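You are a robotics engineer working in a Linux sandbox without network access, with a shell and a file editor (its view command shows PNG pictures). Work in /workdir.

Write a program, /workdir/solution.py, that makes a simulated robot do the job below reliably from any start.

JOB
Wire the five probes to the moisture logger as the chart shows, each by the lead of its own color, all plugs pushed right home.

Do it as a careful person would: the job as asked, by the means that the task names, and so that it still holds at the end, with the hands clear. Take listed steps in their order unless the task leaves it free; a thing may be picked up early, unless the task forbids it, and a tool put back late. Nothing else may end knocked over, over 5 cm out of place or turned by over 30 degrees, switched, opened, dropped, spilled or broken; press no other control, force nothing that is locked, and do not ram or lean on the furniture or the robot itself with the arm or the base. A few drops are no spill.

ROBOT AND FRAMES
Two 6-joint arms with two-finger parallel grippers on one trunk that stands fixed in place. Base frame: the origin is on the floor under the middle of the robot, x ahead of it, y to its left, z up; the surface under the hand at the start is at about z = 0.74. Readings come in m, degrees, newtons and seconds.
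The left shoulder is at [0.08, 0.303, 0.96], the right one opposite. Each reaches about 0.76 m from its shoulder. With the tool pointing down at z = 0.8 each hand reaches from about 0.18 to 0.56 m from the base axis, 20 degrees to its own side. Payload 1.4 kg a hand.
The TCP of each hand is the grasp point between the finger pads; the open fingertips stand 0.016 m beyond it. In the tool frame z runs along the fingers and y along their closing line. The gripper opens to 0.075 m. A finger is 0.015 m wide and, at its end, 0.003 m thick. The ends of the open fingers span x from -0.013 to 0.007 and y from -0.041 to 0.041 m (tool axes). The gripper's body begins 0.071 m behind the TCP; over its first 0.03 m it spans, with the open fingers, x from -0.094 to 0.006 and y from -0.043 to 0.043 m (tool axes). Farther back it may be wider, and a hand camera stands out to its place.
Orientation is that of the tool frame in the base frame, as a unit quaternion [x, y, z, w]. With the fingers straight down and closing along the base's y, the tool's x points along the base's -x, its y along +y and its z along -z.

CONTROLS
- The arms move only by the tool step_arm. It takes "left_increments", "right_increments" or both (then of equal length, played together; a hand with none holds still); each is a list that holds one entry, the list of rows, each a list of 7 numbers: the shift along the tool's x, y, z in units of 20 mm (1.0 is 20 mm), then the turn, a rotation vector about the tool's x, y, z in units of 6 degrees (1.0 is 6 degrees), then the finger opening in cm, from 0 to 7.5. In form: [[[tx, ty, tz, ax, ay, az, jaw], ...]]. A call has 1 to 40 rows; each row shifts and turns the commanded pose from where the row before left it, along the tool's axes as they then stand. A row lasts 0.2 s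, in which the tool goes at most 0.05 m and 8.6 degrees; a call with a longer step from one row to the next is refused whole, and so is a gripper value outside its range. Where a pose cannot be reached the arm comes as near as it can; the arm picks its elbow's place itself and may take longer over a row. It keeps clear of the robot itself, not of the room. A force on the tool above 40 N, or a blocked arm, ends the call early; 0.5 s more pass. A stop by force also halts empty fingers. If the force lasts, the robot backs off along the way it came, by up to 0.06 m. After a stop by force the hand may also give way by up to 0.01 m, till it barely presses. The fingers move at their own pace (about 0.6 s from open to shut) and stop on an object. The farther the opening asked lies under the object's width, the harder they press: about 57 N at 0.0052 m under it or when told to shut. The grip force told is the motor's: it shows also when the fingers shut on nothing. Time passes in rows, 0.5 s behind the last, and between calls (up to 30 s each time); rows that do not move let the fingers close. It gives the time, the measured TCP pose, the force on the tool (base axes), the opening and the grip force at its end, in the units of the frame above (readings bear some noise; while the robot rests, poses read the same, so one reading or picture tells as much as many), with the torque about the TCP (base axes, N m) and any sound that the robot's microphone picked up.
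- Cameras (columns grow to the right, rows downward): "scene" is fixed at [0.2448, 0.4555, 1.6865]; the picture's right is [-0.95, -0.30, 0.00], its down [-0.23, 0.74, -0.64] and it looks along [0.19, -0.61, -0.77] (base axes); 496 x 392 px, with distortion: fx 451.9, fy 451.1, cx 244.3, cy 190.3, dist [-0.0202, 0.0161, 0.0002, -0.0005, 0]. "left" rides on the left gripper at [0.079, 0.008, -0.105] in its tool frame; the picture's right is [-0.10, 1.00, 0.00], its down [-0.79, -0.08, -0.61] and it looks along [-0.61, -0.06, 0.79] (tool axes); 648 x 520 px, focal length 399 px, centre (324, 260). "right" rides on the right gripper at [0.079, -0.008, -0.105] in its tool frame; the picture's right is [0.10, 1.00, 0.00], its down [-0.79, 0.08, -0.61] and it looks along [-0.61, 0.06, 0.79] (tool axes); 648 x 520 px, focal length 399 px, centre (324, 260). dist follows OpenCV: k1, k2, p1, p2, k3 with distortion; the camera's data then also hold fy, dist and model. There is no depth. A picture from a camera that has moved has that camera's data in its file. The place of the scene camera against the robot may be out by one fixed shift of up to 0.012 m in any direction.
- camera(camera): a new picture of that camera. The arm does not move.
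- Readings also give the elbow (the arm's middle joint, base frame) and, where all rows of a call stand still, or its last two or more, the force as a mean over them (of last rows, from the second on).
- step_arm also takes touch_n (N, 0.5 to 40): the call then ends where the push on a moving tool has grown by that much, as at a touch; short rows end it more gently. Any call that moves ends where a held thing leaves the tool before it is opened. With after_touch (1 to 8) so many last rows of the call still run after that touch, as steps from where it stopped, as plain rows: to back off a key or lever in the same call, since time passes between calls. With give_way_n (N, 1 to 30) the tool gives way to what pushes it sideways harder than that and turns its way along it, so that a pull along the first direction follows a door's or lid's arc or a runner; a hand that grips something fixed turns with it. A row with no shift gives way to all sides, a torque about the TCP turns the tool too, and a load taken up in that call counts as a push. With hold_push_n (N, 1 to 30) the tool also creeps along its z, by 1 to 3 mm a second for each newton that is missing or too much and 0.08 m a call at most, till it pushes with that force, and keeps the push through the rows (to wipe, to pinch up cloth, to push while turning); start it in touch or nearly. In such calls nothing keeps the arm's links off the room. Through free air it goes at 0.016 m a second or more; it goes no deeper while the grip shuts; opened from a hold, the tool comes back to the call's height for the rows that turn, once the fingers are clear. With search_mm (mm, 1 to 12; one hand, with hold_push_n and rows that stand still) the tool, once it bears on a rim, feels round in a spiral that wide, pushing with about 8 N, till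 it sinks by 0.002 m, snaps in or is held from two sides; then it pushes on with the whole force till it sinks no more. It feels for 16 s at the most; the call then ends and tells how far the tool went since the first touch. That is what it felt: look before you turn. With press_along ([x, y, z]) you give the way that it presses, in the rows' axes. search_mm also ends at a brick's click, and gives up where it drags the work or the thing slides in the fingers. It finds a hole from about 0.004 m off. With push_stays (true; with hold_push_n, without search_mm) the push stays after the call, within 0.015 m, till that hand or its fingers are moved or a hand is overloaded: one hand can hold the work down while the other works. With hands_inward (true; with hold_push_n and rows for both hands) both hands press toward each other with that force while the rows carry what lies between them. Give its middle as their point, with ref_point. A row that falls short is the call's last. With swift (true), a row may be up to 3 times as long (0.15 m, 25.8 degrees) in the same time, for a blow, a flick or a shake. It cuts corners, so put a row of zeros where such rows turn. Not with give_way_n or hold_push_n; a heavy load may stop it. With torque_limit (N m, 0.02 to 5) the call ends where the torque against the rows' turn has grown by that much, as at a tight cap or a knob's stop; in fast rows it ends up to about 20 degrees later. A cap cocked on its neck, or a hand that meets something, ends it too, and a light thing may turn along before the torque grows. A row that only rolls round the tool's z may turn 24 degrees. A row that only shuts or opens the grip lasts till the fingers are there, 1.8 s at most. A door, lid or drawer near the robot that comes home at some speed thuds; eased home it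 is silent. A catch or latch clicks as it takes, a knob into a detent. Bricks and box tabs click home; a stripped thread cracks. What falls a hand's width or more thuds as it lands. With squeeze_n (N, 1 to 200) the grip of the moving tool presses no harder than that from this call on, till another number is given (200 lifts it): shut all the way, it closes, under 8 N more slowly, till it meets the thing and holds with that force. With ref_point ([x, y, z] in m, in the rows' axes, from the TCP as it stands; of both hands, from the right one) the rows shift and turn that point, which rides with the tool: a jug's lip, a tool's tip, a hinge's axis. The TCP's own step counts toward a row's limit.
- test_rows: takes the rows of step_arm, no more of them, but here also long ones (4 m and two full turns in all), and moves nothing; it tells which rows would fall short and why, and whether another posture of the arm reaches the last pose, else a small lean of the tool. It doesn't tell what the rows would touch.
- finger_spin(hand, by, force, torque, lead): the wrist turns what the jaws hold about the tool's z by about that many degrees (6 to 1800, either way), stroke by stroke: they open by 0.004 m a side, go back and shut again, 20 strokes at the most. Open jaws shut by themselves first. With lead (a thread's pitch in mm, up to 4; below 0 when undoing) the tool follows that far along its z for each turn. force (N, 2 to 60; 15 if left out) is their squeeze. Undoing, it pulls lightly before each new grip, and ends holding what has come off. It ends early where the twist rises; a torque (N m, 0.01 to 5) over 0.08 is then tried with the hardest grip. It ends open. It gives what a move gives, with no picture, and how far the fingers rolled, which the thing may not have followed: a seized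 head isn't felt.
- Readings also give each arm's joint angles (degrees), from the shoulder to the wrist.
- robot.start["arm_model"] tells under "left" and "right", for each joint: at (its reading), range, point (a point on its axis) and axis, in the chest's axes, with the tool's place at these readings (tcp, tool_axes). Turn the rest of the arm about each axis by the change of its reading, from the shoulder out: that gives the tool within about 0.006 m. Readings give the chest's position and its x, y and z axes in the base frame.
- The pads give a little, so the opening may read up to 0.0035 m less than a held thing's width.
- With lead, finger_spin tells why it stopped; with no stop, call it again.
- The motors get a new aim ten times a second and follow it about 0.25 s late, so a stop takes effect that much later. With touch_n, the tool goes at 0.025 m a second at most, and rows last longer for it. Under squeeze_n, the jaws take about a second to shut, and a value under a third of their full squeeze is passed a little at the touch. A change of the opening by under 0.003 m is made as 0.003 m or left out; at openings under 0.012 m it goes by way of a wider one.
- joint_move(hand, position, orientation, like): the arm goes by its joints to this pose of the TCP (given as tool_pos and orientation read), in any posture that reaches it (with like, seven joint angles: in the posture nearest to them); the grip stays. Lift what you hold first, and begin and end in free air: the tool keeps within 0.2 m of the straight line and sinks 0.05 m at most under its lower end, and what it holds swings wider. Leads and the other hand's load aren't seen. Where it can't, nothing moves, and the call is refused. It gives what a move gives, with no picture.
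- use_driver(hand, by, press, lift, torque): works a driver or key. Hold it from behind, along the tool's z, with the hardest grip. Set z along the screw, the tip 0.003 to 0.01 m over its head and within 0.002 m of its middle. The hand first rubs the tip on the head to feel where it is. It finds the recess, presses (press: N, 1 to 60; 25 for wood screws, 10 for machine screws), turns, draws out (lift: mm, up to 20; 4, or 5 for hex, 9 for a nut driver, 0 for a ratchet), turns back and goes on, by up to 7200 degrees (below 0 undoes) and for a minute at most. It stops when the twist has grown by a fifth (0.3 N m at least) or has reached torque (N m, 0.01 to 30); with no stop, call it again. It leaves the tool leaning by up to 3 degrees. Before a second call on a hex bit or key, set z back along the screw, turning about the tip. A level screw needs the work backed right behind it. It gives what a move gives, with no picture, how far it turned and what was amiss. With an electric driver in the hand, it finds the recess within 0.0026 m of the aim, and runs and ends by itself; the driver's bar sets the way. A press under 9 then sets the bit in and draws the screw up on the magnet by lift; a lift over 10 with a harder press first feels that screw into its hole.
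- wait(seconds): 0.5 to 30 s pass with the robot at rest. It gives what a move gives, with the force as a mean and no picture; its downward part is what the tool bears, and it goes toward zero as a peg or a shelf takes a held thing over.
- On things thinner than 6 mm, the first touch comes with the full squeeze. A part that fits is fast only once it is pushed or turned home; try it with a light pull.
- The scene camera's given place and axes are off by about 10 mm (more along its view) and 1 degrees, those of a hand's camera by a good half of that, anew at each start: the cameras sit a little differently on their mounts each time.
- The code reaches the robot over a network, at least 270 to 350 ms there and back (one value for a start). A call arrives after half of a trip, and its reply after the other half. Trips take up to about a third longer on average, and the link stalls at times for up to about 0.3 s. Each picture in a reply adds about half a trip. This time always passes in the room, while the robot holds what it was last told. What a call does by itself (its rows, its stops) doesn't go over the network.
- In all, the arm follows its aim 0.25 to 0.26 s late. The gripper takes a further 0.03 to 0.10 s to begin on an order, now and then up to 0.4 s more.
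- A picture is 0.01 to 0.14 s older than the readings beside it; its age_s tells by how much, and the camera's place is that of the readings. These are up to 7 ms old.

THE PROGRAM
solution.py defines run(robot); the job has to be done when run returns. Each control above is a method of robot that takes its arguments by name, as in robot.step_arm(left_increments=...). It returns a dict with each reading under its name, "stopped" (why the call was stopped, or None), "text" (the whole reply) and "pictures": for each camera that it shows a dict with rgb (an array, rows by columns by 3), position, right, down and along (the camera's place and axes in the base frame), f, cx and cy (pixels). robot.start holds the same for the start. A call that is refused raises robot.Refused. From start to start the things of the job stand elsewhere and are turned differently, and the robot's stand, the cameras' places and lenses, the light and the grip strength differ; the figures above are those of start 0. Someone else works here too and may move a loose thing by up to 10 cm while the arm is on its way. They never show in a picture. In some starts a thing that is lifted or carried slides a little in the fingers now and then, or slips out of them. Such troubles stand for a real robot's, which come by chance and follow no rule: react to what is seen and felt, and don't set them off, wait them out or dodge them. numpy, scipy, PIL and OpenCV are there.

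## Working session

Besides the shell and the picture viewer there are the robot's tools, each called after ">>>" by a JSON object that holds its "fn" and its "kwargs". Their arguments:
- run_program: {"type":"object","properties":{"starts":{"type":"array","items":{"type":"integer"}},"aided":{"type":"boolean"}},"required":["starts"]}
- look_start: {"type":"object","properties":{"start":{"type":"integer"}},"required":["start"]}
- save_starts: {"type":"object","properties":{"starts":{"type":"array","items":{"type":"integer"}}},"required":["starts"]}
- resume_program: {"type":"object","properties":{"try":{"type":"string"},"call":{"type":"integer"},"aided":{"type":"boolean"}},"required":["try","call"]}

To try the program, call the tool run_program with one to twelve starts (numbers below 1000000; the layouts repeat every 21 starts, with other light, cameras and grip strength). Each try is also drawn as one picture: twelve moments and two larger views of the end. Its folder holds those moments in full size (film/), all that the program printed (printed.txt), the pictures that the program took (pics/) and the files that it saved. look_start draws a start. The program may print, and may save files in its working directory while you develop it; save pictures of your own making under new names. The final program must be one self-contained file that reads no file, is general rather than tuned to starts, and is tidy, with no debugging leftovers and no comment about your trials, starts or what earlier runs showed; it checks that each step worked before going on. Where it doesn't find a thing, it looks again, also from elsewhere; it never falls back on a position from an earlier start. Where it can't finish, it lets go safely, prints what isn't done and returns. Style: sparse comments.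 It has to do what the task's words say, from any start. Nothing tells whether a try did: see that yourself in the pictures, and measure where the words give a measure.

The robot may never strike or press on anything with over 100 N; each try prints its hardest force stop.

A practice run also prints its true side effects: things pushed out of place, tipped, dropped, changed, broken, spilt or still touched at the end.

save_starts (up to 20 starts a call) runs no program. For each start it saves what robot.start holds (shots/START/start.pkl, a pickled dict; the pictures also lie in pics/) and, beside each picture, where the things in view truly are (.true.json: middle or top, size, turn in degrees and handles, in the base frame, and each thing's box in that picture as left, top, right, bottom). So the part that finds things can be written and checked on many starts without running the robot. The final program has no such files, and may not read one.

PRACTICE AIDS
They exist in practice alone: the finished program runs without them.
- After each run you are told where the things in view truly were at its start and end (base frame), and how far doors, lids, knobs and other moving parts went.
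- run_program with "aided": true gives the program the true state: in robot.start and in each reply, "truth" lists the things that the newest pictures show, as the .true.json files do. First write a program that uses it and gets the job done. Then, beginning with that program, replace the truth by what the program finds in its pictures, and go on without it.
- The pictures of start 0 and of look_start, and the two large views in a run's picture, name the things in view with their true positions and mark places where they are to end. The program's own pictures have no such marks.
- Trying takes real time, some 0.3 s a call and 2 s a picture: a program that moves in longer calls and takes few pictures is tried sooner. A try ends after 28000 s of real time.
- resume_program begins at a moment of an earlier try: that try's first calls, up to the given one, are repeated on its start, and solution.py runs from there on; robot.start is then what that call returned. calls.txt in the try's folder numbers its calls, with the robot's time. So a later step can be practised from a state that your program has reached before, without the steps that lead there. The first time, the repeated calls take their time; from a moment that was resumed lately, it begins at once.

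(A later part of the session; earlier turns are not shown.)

```bash
cd /workdir && cat src/see.py
```

```text
def find_fingertips(views):
    """The pixels of the open fingertips: what is never table in any of the pictures is finger."""
    warm = np.min([cv2.GaussianBlur(view.warm, (0, 0), 0.8) for view in views], axis=0)
    tips = []
    for left, root in ((150, 130), (370, 470)):
        part = warm[150:300, left:left + 130]
        mask = np.uint8(part > (np.median(part[:15]) + np.median(warm[310:340, root:root + 30])) / 2)
        count, labels, stats, _ = cv2.connectedComponentsWithStats(
            cv2.morphologyEx(mask, cv2.MORPH_OPEN, np.ones((3, 3))))
        if count < 2:
            return None
        v, u = np.nonzero(labels == 1 + stats[1:, 4].argmax())
        tips.append([left + u[v < v.min() + 5].mean(), 150 + v.min()])
    tips = np.array(tips)
    return tips if tips[:, 1].min() > 152 and 180 < norm(tips[0] - tips[1]) < 285 else None


def find_rings(view):
    """The pixels of the middles of the free ports: grey discs on black."""
    points, uv = view.from_above(PORT_Z)
    grey = view.tone.mean(axis=2)
    plan = sample(grey, uv)
    score = cv2.erode(plan * view.shows(points), hoop(6)) - cv2.dilate(plan, hoop(13))
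    found = []
    for centre in points[peaks(cv2.GaussianBlur(score, (0, 0), 1), 0.2, 15)]:
        def outline(x):
            stretch = np.array([[1 + x[2], x[4], 0], [x[4], 1 + x[3], 0], [0, 0, 1]])
            return [centre + flat(x[:3]) + circle(PORT_RADIUS * k) @ stretch for k in (1, 1.01)]

        x, good = fit_outline(view, grey, outline, np.zeros(5), np.array([0.005, 0.005, 0.2, 0.2, 0.1]), (4, 2))
        if good.mean() > 0.75:
            found.append(view.project(centre + flat(x[:3])))
    return np.reshape(found, (-1, 2))


def find_sockets(view, least=0.28):
    """The colour and the pixel of each free socket: an evenly coloured disc with a dark hole."""
    points, uv = view.from_above(SOCKET_Z)
    plan = sample(view.bright, uv)
    low, high = cv2.erode(plan, hoop(6, 10)), cv2.dilate(plan, hoop(6, 10))
    depth = np.maximum(low - cv2.GaussianBlur(plan, (0, 0), 0.8), 0) * (high - low < 0.3) * view.shows(points)
    found = []
    for i, j in zip(*peaks(depth, least, 15)):
        rim = view.project(points[i, j] + circle(0.008, 12))
        colours = [c for c in COLOURS if np.mean(sample(view.shade(c), rim) > 0) > 0.8]
        near = np.s_[max(i - 3, 0):i + 4, max(j - 3, 0):j + 4]
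        if colours:
            found.append((colours[0], np.average(uv[near].reshape(-1, 2), axis=0, weights=depth[near].ravel())))
    return found


def row_of_ports(points):
    """Which of the points are five in a row at the ports' pitch, from the robot's left to its right."""
    for first, last in itertools.permutations(points, 2):
        if first[1] > last[1] and abs(norm(last - first) / (4 * PORT_PITCH) - 1) < 0.15:
            gaps = lengths(np.linspace(first, last, 5)[:, None] - points)
            if gaps.min(axis=1).max() < 0.006:
                return gaps.argmin(axis=1)
    return None


def marks_on(view, centre, axis, along, across=(0,)):
    """Pixels of a grid, given in mm along and across rods, as these face the camera."""
    side = np.cross(axis, centre - view.origin)
    side /= lengths(side)[..., None]
    grid = np.array(list(itertools.product(along, across))) / 1000
    return view.project(centre[..., None, :] + grid[:, :1] * axis[..., None, :] + grid[:, 1:] * side[..., None, :])


def plug_likeness(view, colour, centre, axis):
    """How well the body of a plug at each of these poses fills a patch of its colour: up to 2."""
    tint = view.tint(colour)
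    core = marks_on(view, centre, axis, (-10, -5, 0, 5, 10))
    full = np.maximum(sample(tint, core).mean(axis=-1, keepdims=True), 0.6)

    def share(along, across):
        return np.clip(3 * sample(tint, marks_on(view, centre, axis, along, across)) / full - 1, 0, 1).mean(axis=-1)

    body = share((-12, -6, 0, 6, 12), (-4.5, 0, 4.5)) * np.minimum(
        1.6 * np.mean(sample(view.shade(colour), core) > 0, axis=-1), 1)
    return body + 0.5 * (1 - share((-10, 0, 10), (-9, 9))) + 0.5 * (1 - share((-19, 19), (-5, 5)))


def cylinder_outline(view, centre, axis, radius, half, ends=(-1, 1)):
    sight = centre - view.origin
    across = unit(np.cross(axis, sight))
    bulge = np.cross(axis, across) * np.sign(sight @ axis)
    edge = [(centre + s * half * axis + k * radius * across, k * across)
            for s in np.linspace(-0.85, 0.85, 8) for k in (-1, 1)]
    edge += [(centre + k * half * axis + radius * (np.cos(a) * across + k * np.sin(a) * bulge), k * axis)
             for a in np.radians(np.linspace(40, 140, 8)) for k in ends]
    points, outward = np.array(edge).transpose(1, 0, 2)
    return points, points + 1e-4 * outward


def find_plugs(view, colour, bench, z=TABLE + PLUG_RADIUS):
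    """The middle, the heading of the pin and the score of each plug that lies level at that height."""
    tint = view.tint(colour)
    width = cv2.distanceTransform(np.uint8((view.shade(colour) > -0.05) & (tint > 0.45)), cv2.DIST_L2, 5)
    v, u = peaks(width * view.free, 2, 3)
    points = view.on_plane(np.column_stack([u, v]), z)
    depth = (points - view.origin) @ view.axes[:, 2]
    radius = width[v, u] * depth / view.focal
    inland = colour != "white" or bench.mapped(bench.ground, points) > 0.006
    points = points[(radius > 0.0036) & (radius < 0.016) & (depth < 0.5) & inland & bench.in_sight(view, points)][:1500]
    axes = circle(1.0, 36)
    centres = points[:, None, None] + np.array([-0.005, 0, 0.005])[:, None, None] * axes
    centres, axes = centres.reshape(-1, 3), np.broadcast_to(axes, centres.shape).reshape(-1, 3)
    score = plug_likeness(view, colour, centres, axes)
    centres, axes, score = centres[score > 1.5], axes[score > 1.5], score[score > 1.5]
    relief, body, pin = (sample(view.bright, marks_on(view, centres, axes, along))
                         for along in ((-22, -20, -18), (-5, 0, 5), (20, 22, 24)))
    score += 0.5 * np.clip((np.minimum(body.mean(axis=1), pin.mean(axis=1)) - relief.min(axis=1)) / 0.8, 0, 1)
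    if colour == "white":
        score -= np.maximum(0.4 - sample(view.table, marks_on(view, centres, axes, (-15, 0, 15), (-13, 13))).mean(axis=1), 0)
    found = []
    while len(score) and score.max() > 2.2 and len(found) < 4:
        centre, axis = centres[score.argmax()], axes[score.argmax()]

        def plug(x):
            return centre + flat(x[:3]) + x[3] * (view.origin - centre) / (view.origin - centre)[2], turn(UP * x[2]) @ axis

        x, good = fit_outline(view, np.clip(tint, 0.1, 0.9),
                              lambda x: cylinder_outline(view, *plug(x), PLUG_RADIUS, PLUG_HALF),
                              np.zeros(4), np.array([0.003, 0.003, 0.15, 0.006]), (5, 3, 2))
        if good.mean() > 0.36 and view.shows(centre + np.outer([-0.022, 0, 0.022], axis)).all():
            found.append((centre + flat(x[:3]), plug(x)[1], score.max(), good.mean()))
        offset = centres - centre
        score[(abs(offset @ axis) < 0.028) & (abs(offset @ np.cross(UP, axis)) < 0.01)] = 0
    return found


def merge_plugs(views, colour, bench):
    """The plugs that these pictures agree on, the surest first."""
    seen = [(centre, axis, (score - 2.1) * (0.3 + edges) * (unit(view.origin - centre)[2] / norm(view.origin - centre)) ** 2)
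            for view in views for centre, axis, score, edges in find_plugs(view, colour, bench)]
    centres, axes, weights = (np.array(part) for part in zip(*seen)) if seen else np.zeros((3, 0))
    plugs = []
    while weights.any() and len(plugs) < 2:
        close = lengths(centres[:, None] - centres) < 0.012
        group = close[(close @ weights).argmax()]
        best = (weights * group).argmax()
        plugs.append((centres[best], axes[best] * np.sign((weights * group) @ axes @ axes[best])))
        weights[group | (lengths(centres - centres[best]) > LEAD_LENGTH)] = 0
    return plugs


def cord_mask(view, colour):
    """The pixels of thin lines of that colour."""
    shade = view.shade(colour)
    image, least = (view.bright, 0.3) if colour == "white" else (shade, 0.1)
    thin = cv2.morphologyEx(image, cv2.MORPH_TOPHAT, cv2.getStructuringElement(cv2.MORPH_ELLIPSE, (15, 15))) > least
    return cv2.morphologyEx(np.uint8(thin & (shade > 0.02) & view.free), cv2.MORPH_OPEN, np.ones((2, 2)))


def find_cord(views, colour, bench, top=0.93, least=1.0):
    """Points of a cord in space: on each ray through it, the place that the other pictures agree on."""
    masks = [cord_mask(view, colour) for view in views]
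    gaps = [cv2.distanceTransform(1 - mask, cv2.DIST_L2, 5) for mask in masks]
    cloud = [np.zeros((0, 3))]
    for view, mask in zip(views, masks):
        uv = np.argwhere(mask)[np.argsort(-cv2.GaussianBlur(np.float32(mask), (0, 0), 2)[mask > 0]), ::-1]
        uv = uv[np.unique(uv // 5, axis=0, return_index=True)[1]]
        points = view.on_plane(uv[:, None], np.arange(TABLE - 0.004, top, 0.003)[:, None])
        others = [(second, gap) for second, gap in zip(views, gaps) if second is not view]
        fits = [second.shows(points) * np.maximum(
            1 - sample(gap, second.project(points)) * lengths(points - second.origin) / second.focal / 0.004, -1)
            for second, gap in others]
        score = sum((np.maximum(fit, 0) for fit in fits), 0 * points[..., 0])
        likely = score > 0.8 * least
        for (second, _), fit in zip(others, fits):
            score[likely] += np.minimum(fit[likely], 0) * bench.in_sight(second, points[likely])
        score[likely] *= bench.in_sight(view, points[likely])
        score[:, 1:-1] = (score[:, :-2] + 2 * score[:, 1:-1] + score[:, 2:]) / 4
        best = points[np.arange(len(uv)), score.argmax(axis=1)]
        cloud.append(best[(score.max(axis=1) > least) & (lengths(best - view.origin) < 0.6)])
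    return np.vstack(cloud)


def trace_cord(cloud, anchor):
    """The points of a cloud that make up one cord, its direction at each, and the way along it to each.

    The way counts from the anchor, or without one from an end.
    """
    nodes, axes, tree = [], [], KDTree(cloud)
    for point in cloud[np.unique(np.rint(cloud / 0.006), axis=0, return_index=True)[1]]:
        near = cloud[tree.query_ball_point(point, 0.014)]
        spread, directions = np.linalg.eigh(np.cov(near.T)) if len(near) > 9 else (np.zeros(3), None)
        if spread[2] > max(3 * spread[1], 0.005 ** 2):
            axes.append(directions[:, 2])
            nodes.append(near.mean(axis=0) + axes[-1] * (axes[-1] @ (point - near.mean(axis=0))))
    if len(nodes) < 5:
        return np.zeros((0, 3)), np.zeros((0, 3)), np.zeros(0)
    count, nodes = len(nodes), np.array(nodes + [anchor] * (anchor is not None))
    gaps = lengths(nodes[:, None] - nodes)
    links = np.where(gaps < 0.014, gaps, minimum_spanning_tree(gaps * (gaps < (0.05 if anchor is None else 0.1))).toarray())
    ways = dijkstra(links, directed=False)
    ways[ways > CORD_LENGTH + 0.04] = -1
    way = ways[ways.max(axis=1).argmax() if anchor is None else -1, :count]
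    return nodes[:count][way >= 0], np.array(axes)[way >= 0], way[way >= 0]


def cord_shift(view, colour, points, across):
    """How far these points of a cord must move across to lie on it in the picture, or None if it is not there."""
    shifts = np.arange(-0.018, 0.0181, 0.0005)
    uv = view.project(points + np.multiply.outer(shifts, across)[:, None])
    score = sample(cv2.GaussianBlur(np.float32(cord_mask(view, colour)), (0, 0), 2), uv).mean(axis=1) - 12 * abs(shifts)
    return shifts[score.argmax()] if score.max() > 0.25 else None


def pinched_colour(view):
    """The colour of the cord that comes out of the shut fingers toward the camera, or None if that is not clear."""
    marks = list(itertools.product(np.linspace(0.009, 0.013, 5), np.linspace(-0.002, 0.002, 5), (0.008, 0.012, 0.016)))
    uv = view.project(view.p + np.array(marks) @ view.R.T)
    share, colour = max((np.mean(sample(view.shade(colour), uv) > 0), colour) for colour in COLOURS)
    log('  pinched', view.n, {c: np.mean(sample(view.shade(c), uv) > 0).round(2) for c in COLOURS})
    return colour if share > 0.4 else None


def crowding(view, centre, axis):
    """How much of the room for a finger beside a plug is taken up by cords."""
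    grid = np.array(list(itertools.product(np.linspace(-0.011, 0.007, 7), np.linspace(0.009, 0.017, 5), [0])))
    marks = at_height(centre, TABLE + CORD_RADIUS) + np.array([grid, grid * [1, -1, 1]]) @ frame(UP, axis).T
    beside = abs((marks - centre) @ unit(np.cross(axis, centre - view.origin))) > PLUG_RADIUS + 0.002
    cords = np.max([cord_mask(view, colour) for colour in COLOURS], axis=0)
    return np.mean(sample(cords, view.project(marks)) * beside, axis=1).max()


def read_chart(view):
    """The index of each colour's port. The rows run from port 1 down to port 5, each led by a disc of its colour."""
    coloured, discs = [colour for colour in COLOURS if colour != "white"], []
    for colour in coloured:
        width = cv2.distanceTransform(np.uint8((view.shade(colour) > 0) & view.free), cv2.DIST_L2, 5)
        v, u = peaks(cv2.GaussianBlur(width, (0, 0), 1.5), 5, 15)
        discs.append(sorted(zip(u, v, width[v, u]), key=lambda disc: -disc[2])[:5])
    best = -np.inf, None
    for choice in map(np.array, itertools.product(*discs)):
        rays, radius = view.rays(choice[:, :2]), choice[:, 2].mean()
        order = np.argsort(-rays[:, 2] / lengths(rays))
        for gap in range(5) if choice[:, 2].min() > 0.75 * radius else ():
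            rows = np.delete(np.arange(5), gap)
            step, first = np.polyfit(rows, choice[order, :2], 1)
            if lengths(first + np.outer(rows, step) - choice[order, :2]).max() < 0.3 * radius < norm(step) / 7 < radius / 2:
                white = sample(view.tone.min(axis=2), first + gap * step + circle(0.5 * radius, 12)[:, :2]).min()
                if white > best[0]:
                    best = white, {"white": gap, **{coloured[k]: int(row) for k, row in zip(order, rows)}}
    return best[1]


def held_likeness(view, colour, centre, axis):
    """How well the edges of the body, the strain relief and the pin lie on edges of the picture."""
    across = np.cross(axis, centre - view.origin)
    across /= lengths(across)[:, None]
    near = np.cross(axis, across)
    tail_first = np.sum(axis * (centre - view.origin), axis=1) > 0

    def drop(image, inner, outer, angles):
        marks = [(a, r * np.cos(t), r * np.sin(t)) for a, r in (inner, outer) for t in np.radians(angles)]
        values = sample(image, view.project(centre[:, None] + np.array(marks) / 1000 @ np.stack([axis, near, across], axis=1)))
        return values[:, :len(angles)] - values[:, len(angles):]

    def fit(edges):
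        return sum(weight * np.tanh(drop(*edge) / scale).mean(axis=1) for *edge, scale, weight in edges)

    tint, light = np.clip(view.tint(colour), 0, 1), np.log(np.exp(view.bright) - 5)
    arc, wide = np.arange(-50, 51, 20), np.arange(-90, 91, 30)
    from_behind = [(tint, (13.5, 6.5), (14.9, 6.5), arc, 0.4, 3), (light, (-13.8, 4.5), (-14.8, 3.6), arc, 0.7, 2),
                   (light, (-24.2, 2.3), (-22.8, 2.6), wide, 0.7, 1.5)]
    from_ahead = [(tint, (13.5, 6.5), (14.9, 6.5), 180 + arc, 0.4, 3), (tint, (-13.5, 6.5), (-14.9, 6.5), arc, 0.4, 2),
                  (light, (-24.2, 2.3), (-22.8, 2.6), wide, 0.7, 1.5)]
    sides = [(tint, (a, 6), (a, 7), (-90, 90), 0.4, 0.7) for a in (-8, 0, 6, 12)]
    sides += [(light, (a, r + 0.5), (a, r - 0.5), (-90, 90), 0.7, 0.5) for a, r in ((-19, 3.3), (-22.5, 2.8))]
    pin = np.hstack([drop(view.tone, *edge) for edge in (((28, 0), (29.4, 0), (0,)), ((27.2, 1), (28.3, 1.8), (-90, 90)),
                                                         ((25, 1.5), (25, 2.5), (-90, 90)))])
    return np.where(tail_first, fit(from_behind), fit(from_ahead) - 0.5) + fit(sides) + 1.5 * np.tanh(lengths(pin) / 0.4).mean(axis=1)


def find_held(view, colour, least=-10, most=120):
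    """The tip, the axis (in the tool's axes) and the score of a plug held between these angles to the fingers, or None."""
    def plugs(x):
        axis = np.column_stack([np.sin(x[:, 0]), 0 * x[:, 0], np.cos(x[:, 0])])
        return PINCH + x[:, 1:2] * axis + x[:, 2:] * [0, 1, 0], axis

    def best(*ranges):
        x = np.array(list(itertools.product(*ranges)))
        centre, axis = plugs(x)
        score = held_likeness(view, colour, view.p + centre @ view.R.T, axis @ view.R.T)
        return x[score > score.max() - 0.02].mean(axis=0), score.max()

    angles, shifts = np.radians(np.arange(least, most + 1)), np.arange(-0.009, 0.013, 0.0003)
    x, _ = best(angles[::3], shifts[::2], [-0.0006, 0.0006])
    x, _ = best(x[:1], x[1:2], np.linspace(-0.0015, 0.0015, 21))
    x, score = best(angles, shifts, x[2:])
    (centre,), (axis,) = plugs(x[None])
    log('  held', view.n, colour, 'alpha', np.degrees(x[0]).round(1), x[1:3] * 1000, 'score', np.round(score, 1), true_alpha(view, colour))
    return (centre + (PLUG_HALF + PIN_LENGTH) * axis, axis, score) if score > np.interp(x[0], [1.0, 1.3], [6.7, 4.5]) else None


def angle_of(plug):
    return np.degrees(np.arctan2(plug[1][0], plug[1][2]))


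def level_grid(centre, yaw, half, cell):
    a, b = np.meshgrid(*(np.arange(-round(h / cell), round(h / cell) + 1) * cell for h in half), indexing="ij")
    return centre + a[..., None] * heading(yaw) + b[..., None] * heading(yaw + 90)


def pattern(view, points, window=True):
    """The fine detail that a picture shows on a level grid, and how far each place of it counts."""
    plan = sample(view.tone, view.project(points))
    seen = cv2.GaussianBlur(np.float32(cv2.erode(np.uint8(view.shows(points)), np.ones((7, 7))) * window), (0, 0), 1.5)
    detail = cv2.GaussianBlur(plan, (0, 0), 1) - cv2.GaussianBlur(plan, (0, 0), 2.5)
    return detail * (seen / np.hypot(lengths(detail), 0.08))[..., None], seen


def hole_pattern(view, hole, half, radius=np.inf):
    """The pattern round a hole, without the coloured cords that hang over a port."""
    grid = level_grid(hole, 0, (half, half), 0.0003)
    window = lengths(grid - hole) < radius
    if hole[2] < PROBE_TOP:
        coloured = np.max([view.shade(colour) for colour in COLOURS if colour != "white"], axis=0) > 0.15
        window &= cv2.dilate(sample(coloured, view.project(grid)), np.ones((15, 15))) < 0.5
    return pattern(view, grid, window)


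def match(wide, patch):
    """How well a pattern fits in a wider one, and by how many cells it then lies off the middle."""
    def product(a, b):
        return cv2.matchTemplate(np.float32(a), np.float32(b), cv2.TM_CCORR)

    energy = np.sum(patch[0] ** 2, axis=2)
    shared = product(wide[1] ** 2, energy) + 0.1 * energy.sum()
    score = product(wide[0], patch[0]) / np.sqrt(shared * (abs(product(np.sum(wide[0] ** 2, axis=2), patch[1] ** 2)) + 0.1 * shared))
    i, j = np.add(np.unravel_index(score[1:-1, 1:-1].argmax(), np.subtract(score.shape, 2)), 1)
    fine = [np.clip((c - a) / max(4 * b - 2 * a - 2 * c, 1e-9), -1, 1) for a, b, c in (score[i - 1:i + 2, j], score[i, j - 1:j + 2])]
    return score[i, j], np.array([i, j]) + fine - np.array(score.shape) // 2


def find_hole(view, guess, reach):
    """The middle of the dark spot nearest to the guess, on the guess's level, or None."""
    points = level_grid(guess, 0, (reach + 0.004,) * 2, 0.0003)
    plan = cv2.GaussianBlur(sample(view.bright, view.project(points)), (0, 0), 1)
    seen = cv2.erode(np.uint8(view.shows(points)), hoop(9)) * (lengths(points - guess) < reach)
    depth = (cv2.erode(plan, hoop(9)) - cv2.dilate(plan, hoop(1, 3))) * seen
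    if depth.max() < 0.25:
        return None
    near = lengths(points - points[np.unravel_index(depth.argmax(), depth.shape)]) < 0.0028
    dark = np.maximum(np.median(plan[near]) / 2 + plan[near].min() / 2 + 0.1 - plan[near], 0)
    return np.average(points[near], axis=0, weights=dark)
```

```bash
cd /workdir && cat src/view.py src/bench.py
```

```text
class View:
    """A picture of a hand camera, placed by that arm's calibration."""

    def __init__(self, picture, arm):
        self.arm, self.q, self.opening, self.held = arm, arm.q + arm.slack, arm.opening, arm.held
        self.rgb = np.ascontiguousarray(picture["rgb"][..., :3])
        self.focal, self.centre = float(picture["f"]), np.array([picture["cx"], picture["cy"]], float)
        self.size = np.array(self.rgb.shape[1::-1])
        self.tone = np.log(cv2.GaussianBlur(self.rgb.astype(np.float32), (0, 0), 0.7) + 8)
        self.warm, self.cool = self.tone[..., 0] - self.tone[..., 1], self.tone[..., 2] - self.tone[..., 1]
        self.bright = self.tone.max(axis=2)
        self.table = (self.warm < -0.17) & (self.cool > -0.3) & (self.cool < 0.12)
        self.level = np.median(self.bright[self.table]) if self.table.any() else 4.5
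        self.place()

    def place(self):
        self.p, self.R = self.arm.pose(self.q)
        self.origin, self.axes = self.arm.eye(self.p, self.R)
        hidden = np.zeros(self.rgb.shape[:2], np.uint8)
        parts = [[(x, y, z) for x in (0.007, -0.094) for y in (-0.09, 0.09) for z in (-0.054, -0.1)]]
        for sign in (-1, 1):
            cuts = [[(x, sign * (self.opening / 2 + y), z) for x in (0.007, flank) for y in (0, thick + 0.002)]
                    for z, flank, thick in FINGER]
            parts += [a + b for a, b in zip(cuts, cuts[1:])]
        if self.held is not None:
            tip, axis = self.held[:2]
            ring = circle(1.0, 12) @ frame(axis, np.array([0.0, 1, 0])).T
            for radius, ends in ((PIN_RADIUS, (0, PIN_LENGTH)), (PLUG_RADIUS, (PIN_LENGTH, 0.06))):
                parts.append(np.vstack([tip - end * axis + radius * ring for end in ends]))
        for part in parts:
            cv2.fillConvexPoly(hidden, cv2.convexHull(np.int32(self.project(self.p + np.array(part) @ self.R.T))), 1)
        self.free = cv2.dilate(hidden, np.ones((5, 5), np.uint8)) == 0

    def project(self, points):
        c = (points - self.origin) @ self.axes
        return c[..., :2] / np.maximum(c[..., 2:], 1e-3) * self.focal + self.centre

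    def rays(self, uv):
        return (np.asarray(uv, float) - self.centre) / self.focal @ self.axes[:, :2].T + self.axes[:, 2]

    def on_plane(self, uv, z):
        d = self.rays(uv)
        return self.origin + d * (z - self.origin[2]) / np.minimum(d[..., 2:], -1e-3)

    def inside(self, uv, margin=0):
        return np.all((uv >= margin) & (uv < self.size - 1 - margin), axis=-1)

    def shows(self, points):
        uv = self.project(points)
        return self.inside(uv, 2) & (sample(self.free, uv) > 0.5)

    def shade(self, colour):
        """An image that is above zero where the picture has that colour."""
        warm, cool = self.warm, self.cool
        if colour == "white":
            terms = [0.2 - abs(warm), 0.2 - abs(cool + 0.04), self.bright - self.level - 0.2]
        else:
            terms = {"blue": [cool - 0.25], "green": [-cool - 0.3, -warm - 0.25], "red": [warm - 0.45, cool + 0.45],
                     "yellow": [-cool - 0.42, warm + 0.2, 0.27 - warm],
                     "wood": [warm - 0.15, -cool - 0.15]}[colour]
        return np.min(terms, axis=0)

    def tint(self, colour):
        """An image that goes evenly from 0 on the table to about 1 on a lead of that colour."""
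        if colour == "white":
            return 0.8 * (self.bright - self.level) + 1.2 * (self.warm + 0.37)
        if colour == "red":
            return (self.warm + 0.37) / 1.4
        return (self.cool + 0.06) / {"blue": 0.65, "green": -0.55, "yellow": -0.8}[colour]

    def from_above(self, z, cell=0.001):
        """Points of a level grid under the camera, and where each lies in the picture."""
        half = 1.25 * max(self.origin[2] - z, 0.02)
        steps = np.arange(-half, half, cell)
        points = np.dstack(np.meshgrid(steps, steps, [0.0], indexing="ij")) + at_height(self.origin, z)
        return points, self.project(points)


def camera_axes(picture):
    return Rot.from_matrix(np.column_stack([picture[k] for k in ("right", "down", "along")])).as_matrix()


def sample(image, uv):
    places = np.clip(uv, -9, 9999).astype(np.float32).reshape(-1, 2)
    grid = np.resize(places, (max(-(-len(places) // 1000), 1), 1000, 2))
    out = cv2.remap(np.float32(image), grid, None, cv2.INTER_LINEAR, borderMode=cv2.BORDER_REPLICATE)
    return out.reshape((-1,) + image.shape[2:])[:len(places)].reshape(np.shape(uv)[:-1] + image.shape[2:])


def peaks(score, least, size):
    score = np.float32(score)
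    return np.nonzero((score > least) & (score == cv2.dilate(score, np.ones((size, size), np.uint8))))


def hoop(*radii):
    n = max(radii)
    kernel = np.zeros((2 * n + 1, 2 * n + 1), np.uint8)
    for radius in radii:
        kernel[tuple(np.rint(circle(radius, 24)[:, :2].T + n).astype(int))] = 1
    return kernel


def fit_outline(view, image, outline, x, spread, reaches=(6, 3, 2), least=0.1):
    """Move a model until its outline lies on edges of the image.

    outline(x) gives points of the outline and points just outside them, where the image is lower;
    spread is how far each of the model's numbers may be off. Returns x and which points lie on an edge.
    """
    x = first = np.array(x, float)
    for reach in reaches:
        uv, outer = (view.project(points) for points in outline(x))
        normal = (outer - uv) / np.maximum(lengths(outer - uv), 1e-9)[:, None]
        steps = np.arange(-reach - 1, reach + 1.01, 0.5)
        profile = sample(image, uv[:, None] + steps[:, None] * normal[:, None])
        drop = profile[:, :-4] - profile[:, 4:]
        weight = np.maximum(drop - 0.7 * drop.max(axis=1, keepdims=True), 0) ** 2 + 1e-12
        weight *= np.abs(np.arange(drop.shape[1]) - drop.argmax(axis=1)[:, None]) <= 3
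        shift = weight @ steps[2:-2] / weight.sum(axis=1)
        seen = (drop.max(axis=1) > least) & view.inside(uv, 3)
        edge = np.sum(uv * normal, axis=1) + shift

        def misses(y):
            return np.sum(view.project(outline(y)[0]) * normal, axis=1) - edge

        x = least_squares(lambda y: np.r_[misses(y)[seen], (y - first) / spread], x, x_scale=spread,
                          loss="cauchy", f_scale=max(0.6, reach / 4), max_nfev=12).x
    return x, seen & (np.abs(misses(x)) < 1.0)


def outside(a, b):
    return np.hypot(np.maximum(a, 0), np.maximum(b, 0)) + np.minimum(np.maximum(a, b), 0)


class Bench:
    """Where the logger and the probes stand, and which plugs are in."""

    def __init__(self):
        self.logger = self.home = None
        self.sockets = {}
        self.block_yaw = 0.0
        self.wiring = {}
        self.seated = set()
        self.tried, self.doubted, self.stalled = [], [], []
        self.plugs = {colour: [] for colour in COLOURS}
        self.cords = {colour: np.zeros((0, 3)) for colour in COLOURS}
        self.places = {colour: [] for colour in COLOURS}
        self.arches = np.zeros(MAP_SIZE, np.float32)
        self.ground = self.rim = self.chart = self.lid_pattern = None

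    def ports(self, logger=None):
        x, y, yaw = self.logger if logger is None else logger
        return np.array([x, y, PORT_Z]) + np.outer(np.arange(-2, 3) * PORT_PITCH, [np.cos(yaw), np.sin(yaw), 0])

    def set_ports(self, points):
        along = points[-1] - points[0]
        self.logger = np.r_[points.mean(axis=0)[:2], np.arctan2(along[1], along[0])]

    def boxes(self):
        """The logger and the wood block: middle, long axis, half length, half width, top."""
        along = heading(np.degrees(self.logger[2]))
        return [(flat(self.logger) - PORT_SETBACK * np.cross(UP, along), along, 0.12, 0.0425, PORT_Z),
                (flat(self.sockets["green"]), heading(self.block_yaw), 0.07, 0.0475, PROBE_TOP)]

    def lid(self, skew=0, margin=0):
        half = 0.126 + margin, 0.048 + margin
        return level_grid(at_height(self.logger, PORT_Z), np.degrees(self.logger[2]) + skew, half, 0.001)

    def posts(self):
        """All that is round: middle, radius, top."""
        posts = [(hole, 0.008, hole[2] + 0.042) for hole in (self.hole(*key) for key in self.seated)]
        for colour, socket in self.sockets.items():
            posts.append((socket, SOCKET_RADIUS, SOCKET_Z))
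            if colour == "white":
                posts += [(socket, 0.029, PROBE_TOP), (socket, 0.052, TABLE + 0.008)]
            elif colour in CORES:
                posts.append((socket, 0.05, PROBE_TOP))
        return posts

    def hole(self, colour, end):
        return self.sockets[colour] if end == "probe" else self.ports()[self.wiring[colour]]

    def anchor(self, colour):
        """The top of the one plug of this lead that is in, or None."""
        return next((self.hole(*key) + 0.04 * UP for key in self.seated if key[0] == colour), None)

    def tug(self, colour, places):
        """The cost of the pull on the seated plug of a lead when the other is brought to these places."""
        span = lengths(flat(places - (places if self.anchor(colour) is None else self.anchor(colour))))
        return np.where(span < 0.38, 200 * np.maximum(span - 0.3, 0), np.inf)

    def expect(self, colour, *places):
        """Forget how a lead lay, and note where to look for it."""
        self.plugs[colour], self.cords[colour] = [], np.zeros((0, 3))
        self.places[colour] = [at_height(place, TABLE) for place in places]

    def lead_room(self, colour, points):
        """The distance of points from the other leads."""
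        others = [c for c in COLOURS if c != colour]
        plugs = [centre + np.outer([-0.02, 0, 0.02], axis) for c in others for centre, axis in self.plugs[c]]
        return np.minimum(distances(points, [self.cords[c] for c in others]), distances(points, plugs) - 0.01)

    def near_arch(self, point):
        """Whether the slack of a lead that is plugged into a core may hang over this point."""
        return point[0] > self.logger[0] + 0.1 and any(
            norm(flat(point - self.sockets[core])) < 0.18 for core in CORES if (core, "probe") in self.seated)

    def map_arches(self, clouds):
        """Note how high the cords of the leads that are plugged in, given as clouds by colour, reach over each place."""
        points = np.vstack([np.zeros((0, 3))] + [cloud for colour, cloud in clouds.items() if self.anchor(colour) is not None])
        heights = np.zeros(MAP_SIZE, np.float32)
        np.maximum.at(heights, tuple(np.int32(np.clip((points[:, :2] - MAP_CORNER) / MAP_CELL, 0, np.subtract(MAP_SIZE, 1))).T), points[:, 2])
        self.arches = cv2.dilate(heights, cv2.getStructuringElement(cv2.MORPH_ELLIPSE, (7, 7)))

    def snagging(self, hand):
        """The cost of having each set of points of the hand below those cords."""
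        under = self.mapped(self.arches, hand) > hand[..., 2]
        return 12 * np.tanh(under.sum(axis=-1) / 3) + 0.5 * under.sum(axis=-1)

    def clearance(self, points, chart=True):
        """The distance of points from the nearest thing on the table."""
        sides = [(lengths((points - middle)[..., :2]) - radius, top) for middle, radius, top in self.posts()]
        for middle, along, long, wide, top in self.boxes():
            a, b = abs((points - middle) @ along) - long, abs((points - middle) @ np.cross(UP, along)) - wide
            sides.append((outside(a, b), top))
        room = np.min([outside(side, points[..., 2] - top) for side, top in sides], axis=0)
        if chart and self.chart is not None:
            room = np.minimum(room, self.mapped(self.chart, points) + 0.3 * (points[..., 2] - TABLE))
        return room

    def litter_room(self, points, but):
        """The level distance of each set of points from the loose plugs, leaving out the plug at the given place."""
        room = np.ones(len(points))
        for centre, axis in itertools.chain(*self.plugs.values()):
            offset = points - centre
            gap = outside(abs(offset @ axis) - 0.018, abs(offset @ np.cross(UP, axis)) - PLUG_RADIUS).min(axis=1)
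            room = np.where(lengths(but - centre) > 0.006, np.minimum(room, gap), room)
        return room

    def walls(self, colour):
        """Places on upright faces to lever a pin against, the way into the face, and how little they are liked.

        The table's own front is one of them for a lead that cannot fall.
        """
        middle, along, long, wide, _ = self.boxes()[0]
        across, skews = np.cross(UP, along), (0, 15, -15)
        for z, dislike in ((TABLE + 0.009, 0), (TABLE + 0.019, 1.5)):
            for normal, depth, side, half in ((along, long, across, wide - 0.015), (across, wide, along, 0.09)):
                for sign, shift, skew in itertools.product((-1, 1), np.linspace(-half, half, 7), skews):
                    foot, push = sign * depth * normal + shift * side, turn(UP * np.radians(skew)) @ normal * -sign
                    drift = 400 * shortfall(sign * normal @ (middle - self.home), -0.012)
                    yield at_height(middle + foot, z), push, dislike + 70 * norm(np.cross(foot, push)) + abs(skew) / 6 + drift
            for core, angle in itertools.product(CORES, range(0, 360, 15)):
                yield at_height(self.sockets[core], z) + 0.05 * heading(angle), -heading(angle), dislike + 2
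        for y, skew in itertools.product(middle[1] + np.arange(-0.4, 0.41, 0.04), skews * (self.anchor(colour) is not None)):
            place = np.array([np.polyval(self.rim, y), y, TABLE - 0.014])
            yield place, heading(skew - np.degrees(self.rim[0])), 4 + abs(skew) / 6

    def in_sight(self, view, points):
        """Whether nothing stands between the camera and these points."""
        rise = (view.origin - points) / (view.origin[2] - points[..., 2:])
        seen = np.min([self.clearance(points + rise * h, False) for h in (0.006, 0.02, 0.035, 0.045, 0.06)], axis=0) > 0
        if self.chart is not None:
            seen &= (self.mapped(self.chart, points) > 0) & (self.mapped(self.ground, points) > -0.012)
        return seen

    @staticmethod
    def mapped(grid, points):
        return sample(grid, (points[..., 1::-1] - MAP_CORNER[::-1]) / MAP_CELL)

    def footing(self, points):
        """How much free table there is round these points."""
        return np.minimum(self.clearance(points), self.mapped(self.ground, points))

    def note(self, view):
        """Bring the places of the probes and the logger up to date with a picture."""
        for colour, uv in find_sockets(view):
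            socket = view.on_plane(uv, SOCKET_Z)
            if ((colour, "probe") not in self.seated and norm(socket - view.origin) < 0.4
                    and 0.01 < norm(socket - self.sockets[colour]) < 0.13):
                log('  SOCKET MOVED', view.n, colour, socket * 1000)
                self.sockets[colour] = socket
        self.track_logger(view)

    def empty_holes(self, view):
        """Which of the holes that should have a plug in them are seen to be empty."""
        seen = [(colour, "port", uv, PORT_Z) for uv in find_rings(view) for colour in COLOURS]
        seen += [(colour, "probe", uv, SOCKET_Z) for colour, uv in find_sockets(view)]
        return self.seated & {(colour, end) for colour, end, uv, z in seen
                              if norm(view.on_plane(uv, z) - self.hole(colour, end)) < 0.01}

    def shown(self, view, points):
        return view.shows(points) & self.in_sight(view, points) & (lengths(points - view.origin) < 0.42)

    def track_logger(self, view):
        """Find the lid's print in a picture and follow the logger if it has moved. False if it is not found."""
        def fit(skew, reach):
            return (*match(pattern(view, self.lid(skew, reach)), self.lid_pattern), skew)

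        if view.shows(self.lid()).mean() < 0.2 or norm(view.origin - self.ports()[2]) > 0.45:
            return False
        score, shift, skew = fit(0, 0.008)
        log('  lid', view.n, round(float(score), 2), shift, 'share', view.shows(self.lid()).mean().round(2))
        if score < 0.44:
            score, shift, skew = max((fit(skew, 0.14) for skew in range(-30, 31, 3)), key=lambda f: f[0] - abs(f[2]) / 300)
            log('  lid wide', round(float(score), 2), shift, skew)
        if score > 0.44 and (skew or norm(shift) > 6):
            yaw = self.logger[2] + np.radians(skew)
            self.logger = np.r_[self.logger[:2] + (turn(UP * yaw) @ np.r_[shift, 0])[:2] / 1000, yaw]
            log('  LOGGER MOVED', self.logger * 1000)
        return score > 0.44

    def map_table(self, views):
        """Distances to the table's rim and to the foot of the chart, and how the wood block is turned."""
        points = np.dstack(np.meshgrid(*(np.arange(n) * MAP_CELL + c for n, c in zip(MAP_SIZE, MAP_CORNER)),
                                       [TABLE], indexing="ij"))
        bare = np.any([view.shows(points) & (sample(view.table, view.project(points)) > 0.5) for view in views], axis=0)
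        disc = cv2.getStructuringElement(cv2.MORPH_ELLIPSE, (9, 9))
        room = self.clearance(points, False)
        top = cv2.morphologyEx(np.uint8(bare | (room < 0.015)), cv2.MORPH_OPEN, np.ones((3, 3)))
        top = cv2.morphologyEx(top, cv2.MORPH_CLOSE, disc)
        behind = points[..., 0] > self.logger[0] + 0.12
        top[behind & (room < 0.06)] = 1
        labels = cv2.connectedComponents(top)[1]
        top = labels == np.median(labels[room < 0])

        def distance(mask):
            inner, outer = (cv2.distanceTransform(np.uint8(m), cv2.DIST_L2, 5) for m in (mask, ~mask))
            return (inner - outer) * MAP_CELL

        self.ground = distance(top)
        self.chart = distance(top | (points[..., 0] < self.logger[0] + 0.22) | (abs(points[..., 1] - self.logger[1]) > 0.4))
        front = points[(self.ground > 0).argmax(axis=0), np.arange(MAP_SIZE[1])]
        x, y, _ = front[abs(front[:, 1] - self.logger[1]) < 0.4].T
        self.rim = least_squares(lambda line: np.polyval(line, y) - x, [0, np.median(x)], loss="cauchy", f_scale=0.004).x - [0, 0.005]
        self.home = self.boxes()[0][0]
        self.turn_block(views)

    def turn_block(self, views):
        rim = np.array([(a * 0.066, b * 0.0435, 0) for a in np.linspace(-1, 1, 13) for b in np.linspace(-1, 1, 9)
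                        if max(abs(a), abs(b)) == 1])
        yaws = np.arange(0, 180, 1.5)
        points = at_height(self.sockets["green"], PROBE_TOP) + rim @ turns(UP, np.radians(yaws)).transpose(0, 2, 1)
        misses = sum(np.sum(view.shows(points) & (sample(view.shade("wood"), view.project(points)) < 0), axis=1)
                     for view in views if view.shows(self.sockets["green"]))
        if np.ndim(misses):
            self.block_yaw = yaws[sum(np.roll(misses, k) * (6 - abs(k)) for k in range(-5, 6)).argmin()]

    def guess_sockets(self, sights):
        """Place the probes roughly. False if one is missing."""
        middle = self.ports()[2]
        for colour in COLOURS:
            points = np.reshape([view.on_plane(uv, SOCKET_Z) for view, _, sockets, _ in sights
                                 for c, uv in sockets if c == colour], (-1, 3))
            points = points[(lengths(points - middle) < 0.5) & (abs(points[:, 0] - middle[0]) < 0.26)]
            if len(points):
                close = lengths(points[:, None] - points) < 0.04
                self.sockets[colour] = np.median(points[close[close.sum(axis=1).argmax()]], axis=0)
        return len(self.sockets) == len(COLOURS)

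    def calibrate(self, arms, tips, sights, loose):
        """Fit the errors of the arms and cameras together with the places of the ports, sockets and plugs."""
        things = [(c, "socket", socket) for c, socket in self.sockets.items()]
        things += [(c, "plug", centre) for c, plugs in self.plugs.items() for centre, _ in plugs]
        places = np.array([place for _, _, place in things]).reshape(-1, 3)
        marks = []
        for view, rings, sockets, plugs in sights:
            seen = []
            for kind, found, reach in (("socket", sockets, 0.05 if loose else 0.015), ("plug", plugs, 0.02)):
                for colour, uv in found:
                    gaps = [(norm(view.on_plane(uv, place[2]) - place), k) for k, (*name, place) in enumerate(things)
                            if name == [colour, kind]]
                    if gaps and min(gaps)[0] < reach:
                        seen.append((5 + min(gaps)[1], uv))
            points = view.on_plane(rings, PORT_Z)
            row = row_of_ports(points)
            if row is not None:
                seen += enumerate(rings[row])
            elif not loose:
                gaps = lengths(points[:, None] - self.ports())
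                seen += [(gap.argmin(), uv) for gap, uv in zip(gaps, rings) if gap.min() < 0.012]
            if seen:
                marks.append((view, [k for k, _ in seen], np.array([uv for _, uv in seen])))
        errors = np.r_[np.radians([1, 1, 1, 2, 1.5, 3]), [0.01] * 3, np.radians([0.7] * 3), 0.008, 0.004, 0.003]
        spread = np.r_[errors, errors, 0.1, 0.1, 0.3, [0.1] * 2 * len(places)]
        prior = np.r_[np.zeros(30), self.logger, places[:, :2].ravel()]

        @functools.lru_cache(4)
        def cameras(arm, _):
            return {view: arm.eye(*arm.pose(view.q)) for view, _, _ in marks if view.arm is arm}

        def misses(x):
            arms[0].errors, arms[1].errors, self.logger, places[:, :2] = x[:15], x[15:30], x[30:33], x[33:].reshape(-1, 2)
            points, out = np.vstack([self.ports(), places]), [(x - prior) / spread]
            for view, which, uv in marks:
                view.origin, view.axes = cameras(view.arm, view.arm.errors.tobytes())[view]
                out.append((view.project(points[which]) - uv).ravel())
            for view, uv in tips:
                view.origin, view.axes = view.arm.eye(np.zeros(3), np.eye(3))
                out.append((view.project(FINGERTIPS) - uv).ravel())
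            return np.concatenate(out)

        fit = least_squares(misses, np.r_[arms[0].errors, arms[1].errors, prior[30:]], x_scale=spread,
                            loss="soft_l1" if loose else "cauchy", f_scale=2.0, max_nfev=25)
        left = misses(fit.x)[len(prior):]
        self.sockets = dict(zip(self.sockets, places))
        for view, *_ in sights:
            view.place()
        log('calibrated', len(left), np.median(abs(left)).round(2), np.mean(abs(left) > 3).round(2), self.logger * 1000, {c: s[:2] * 1000 for c, s in self.sockets.items()})
        for arm in arms: log(arm.side, np.degrees(arm.errors[:6]), arm.errors[6:9] * 1000, np.degrees(arm.errors[9:12]), arm.errors[12:] * 1000)
```

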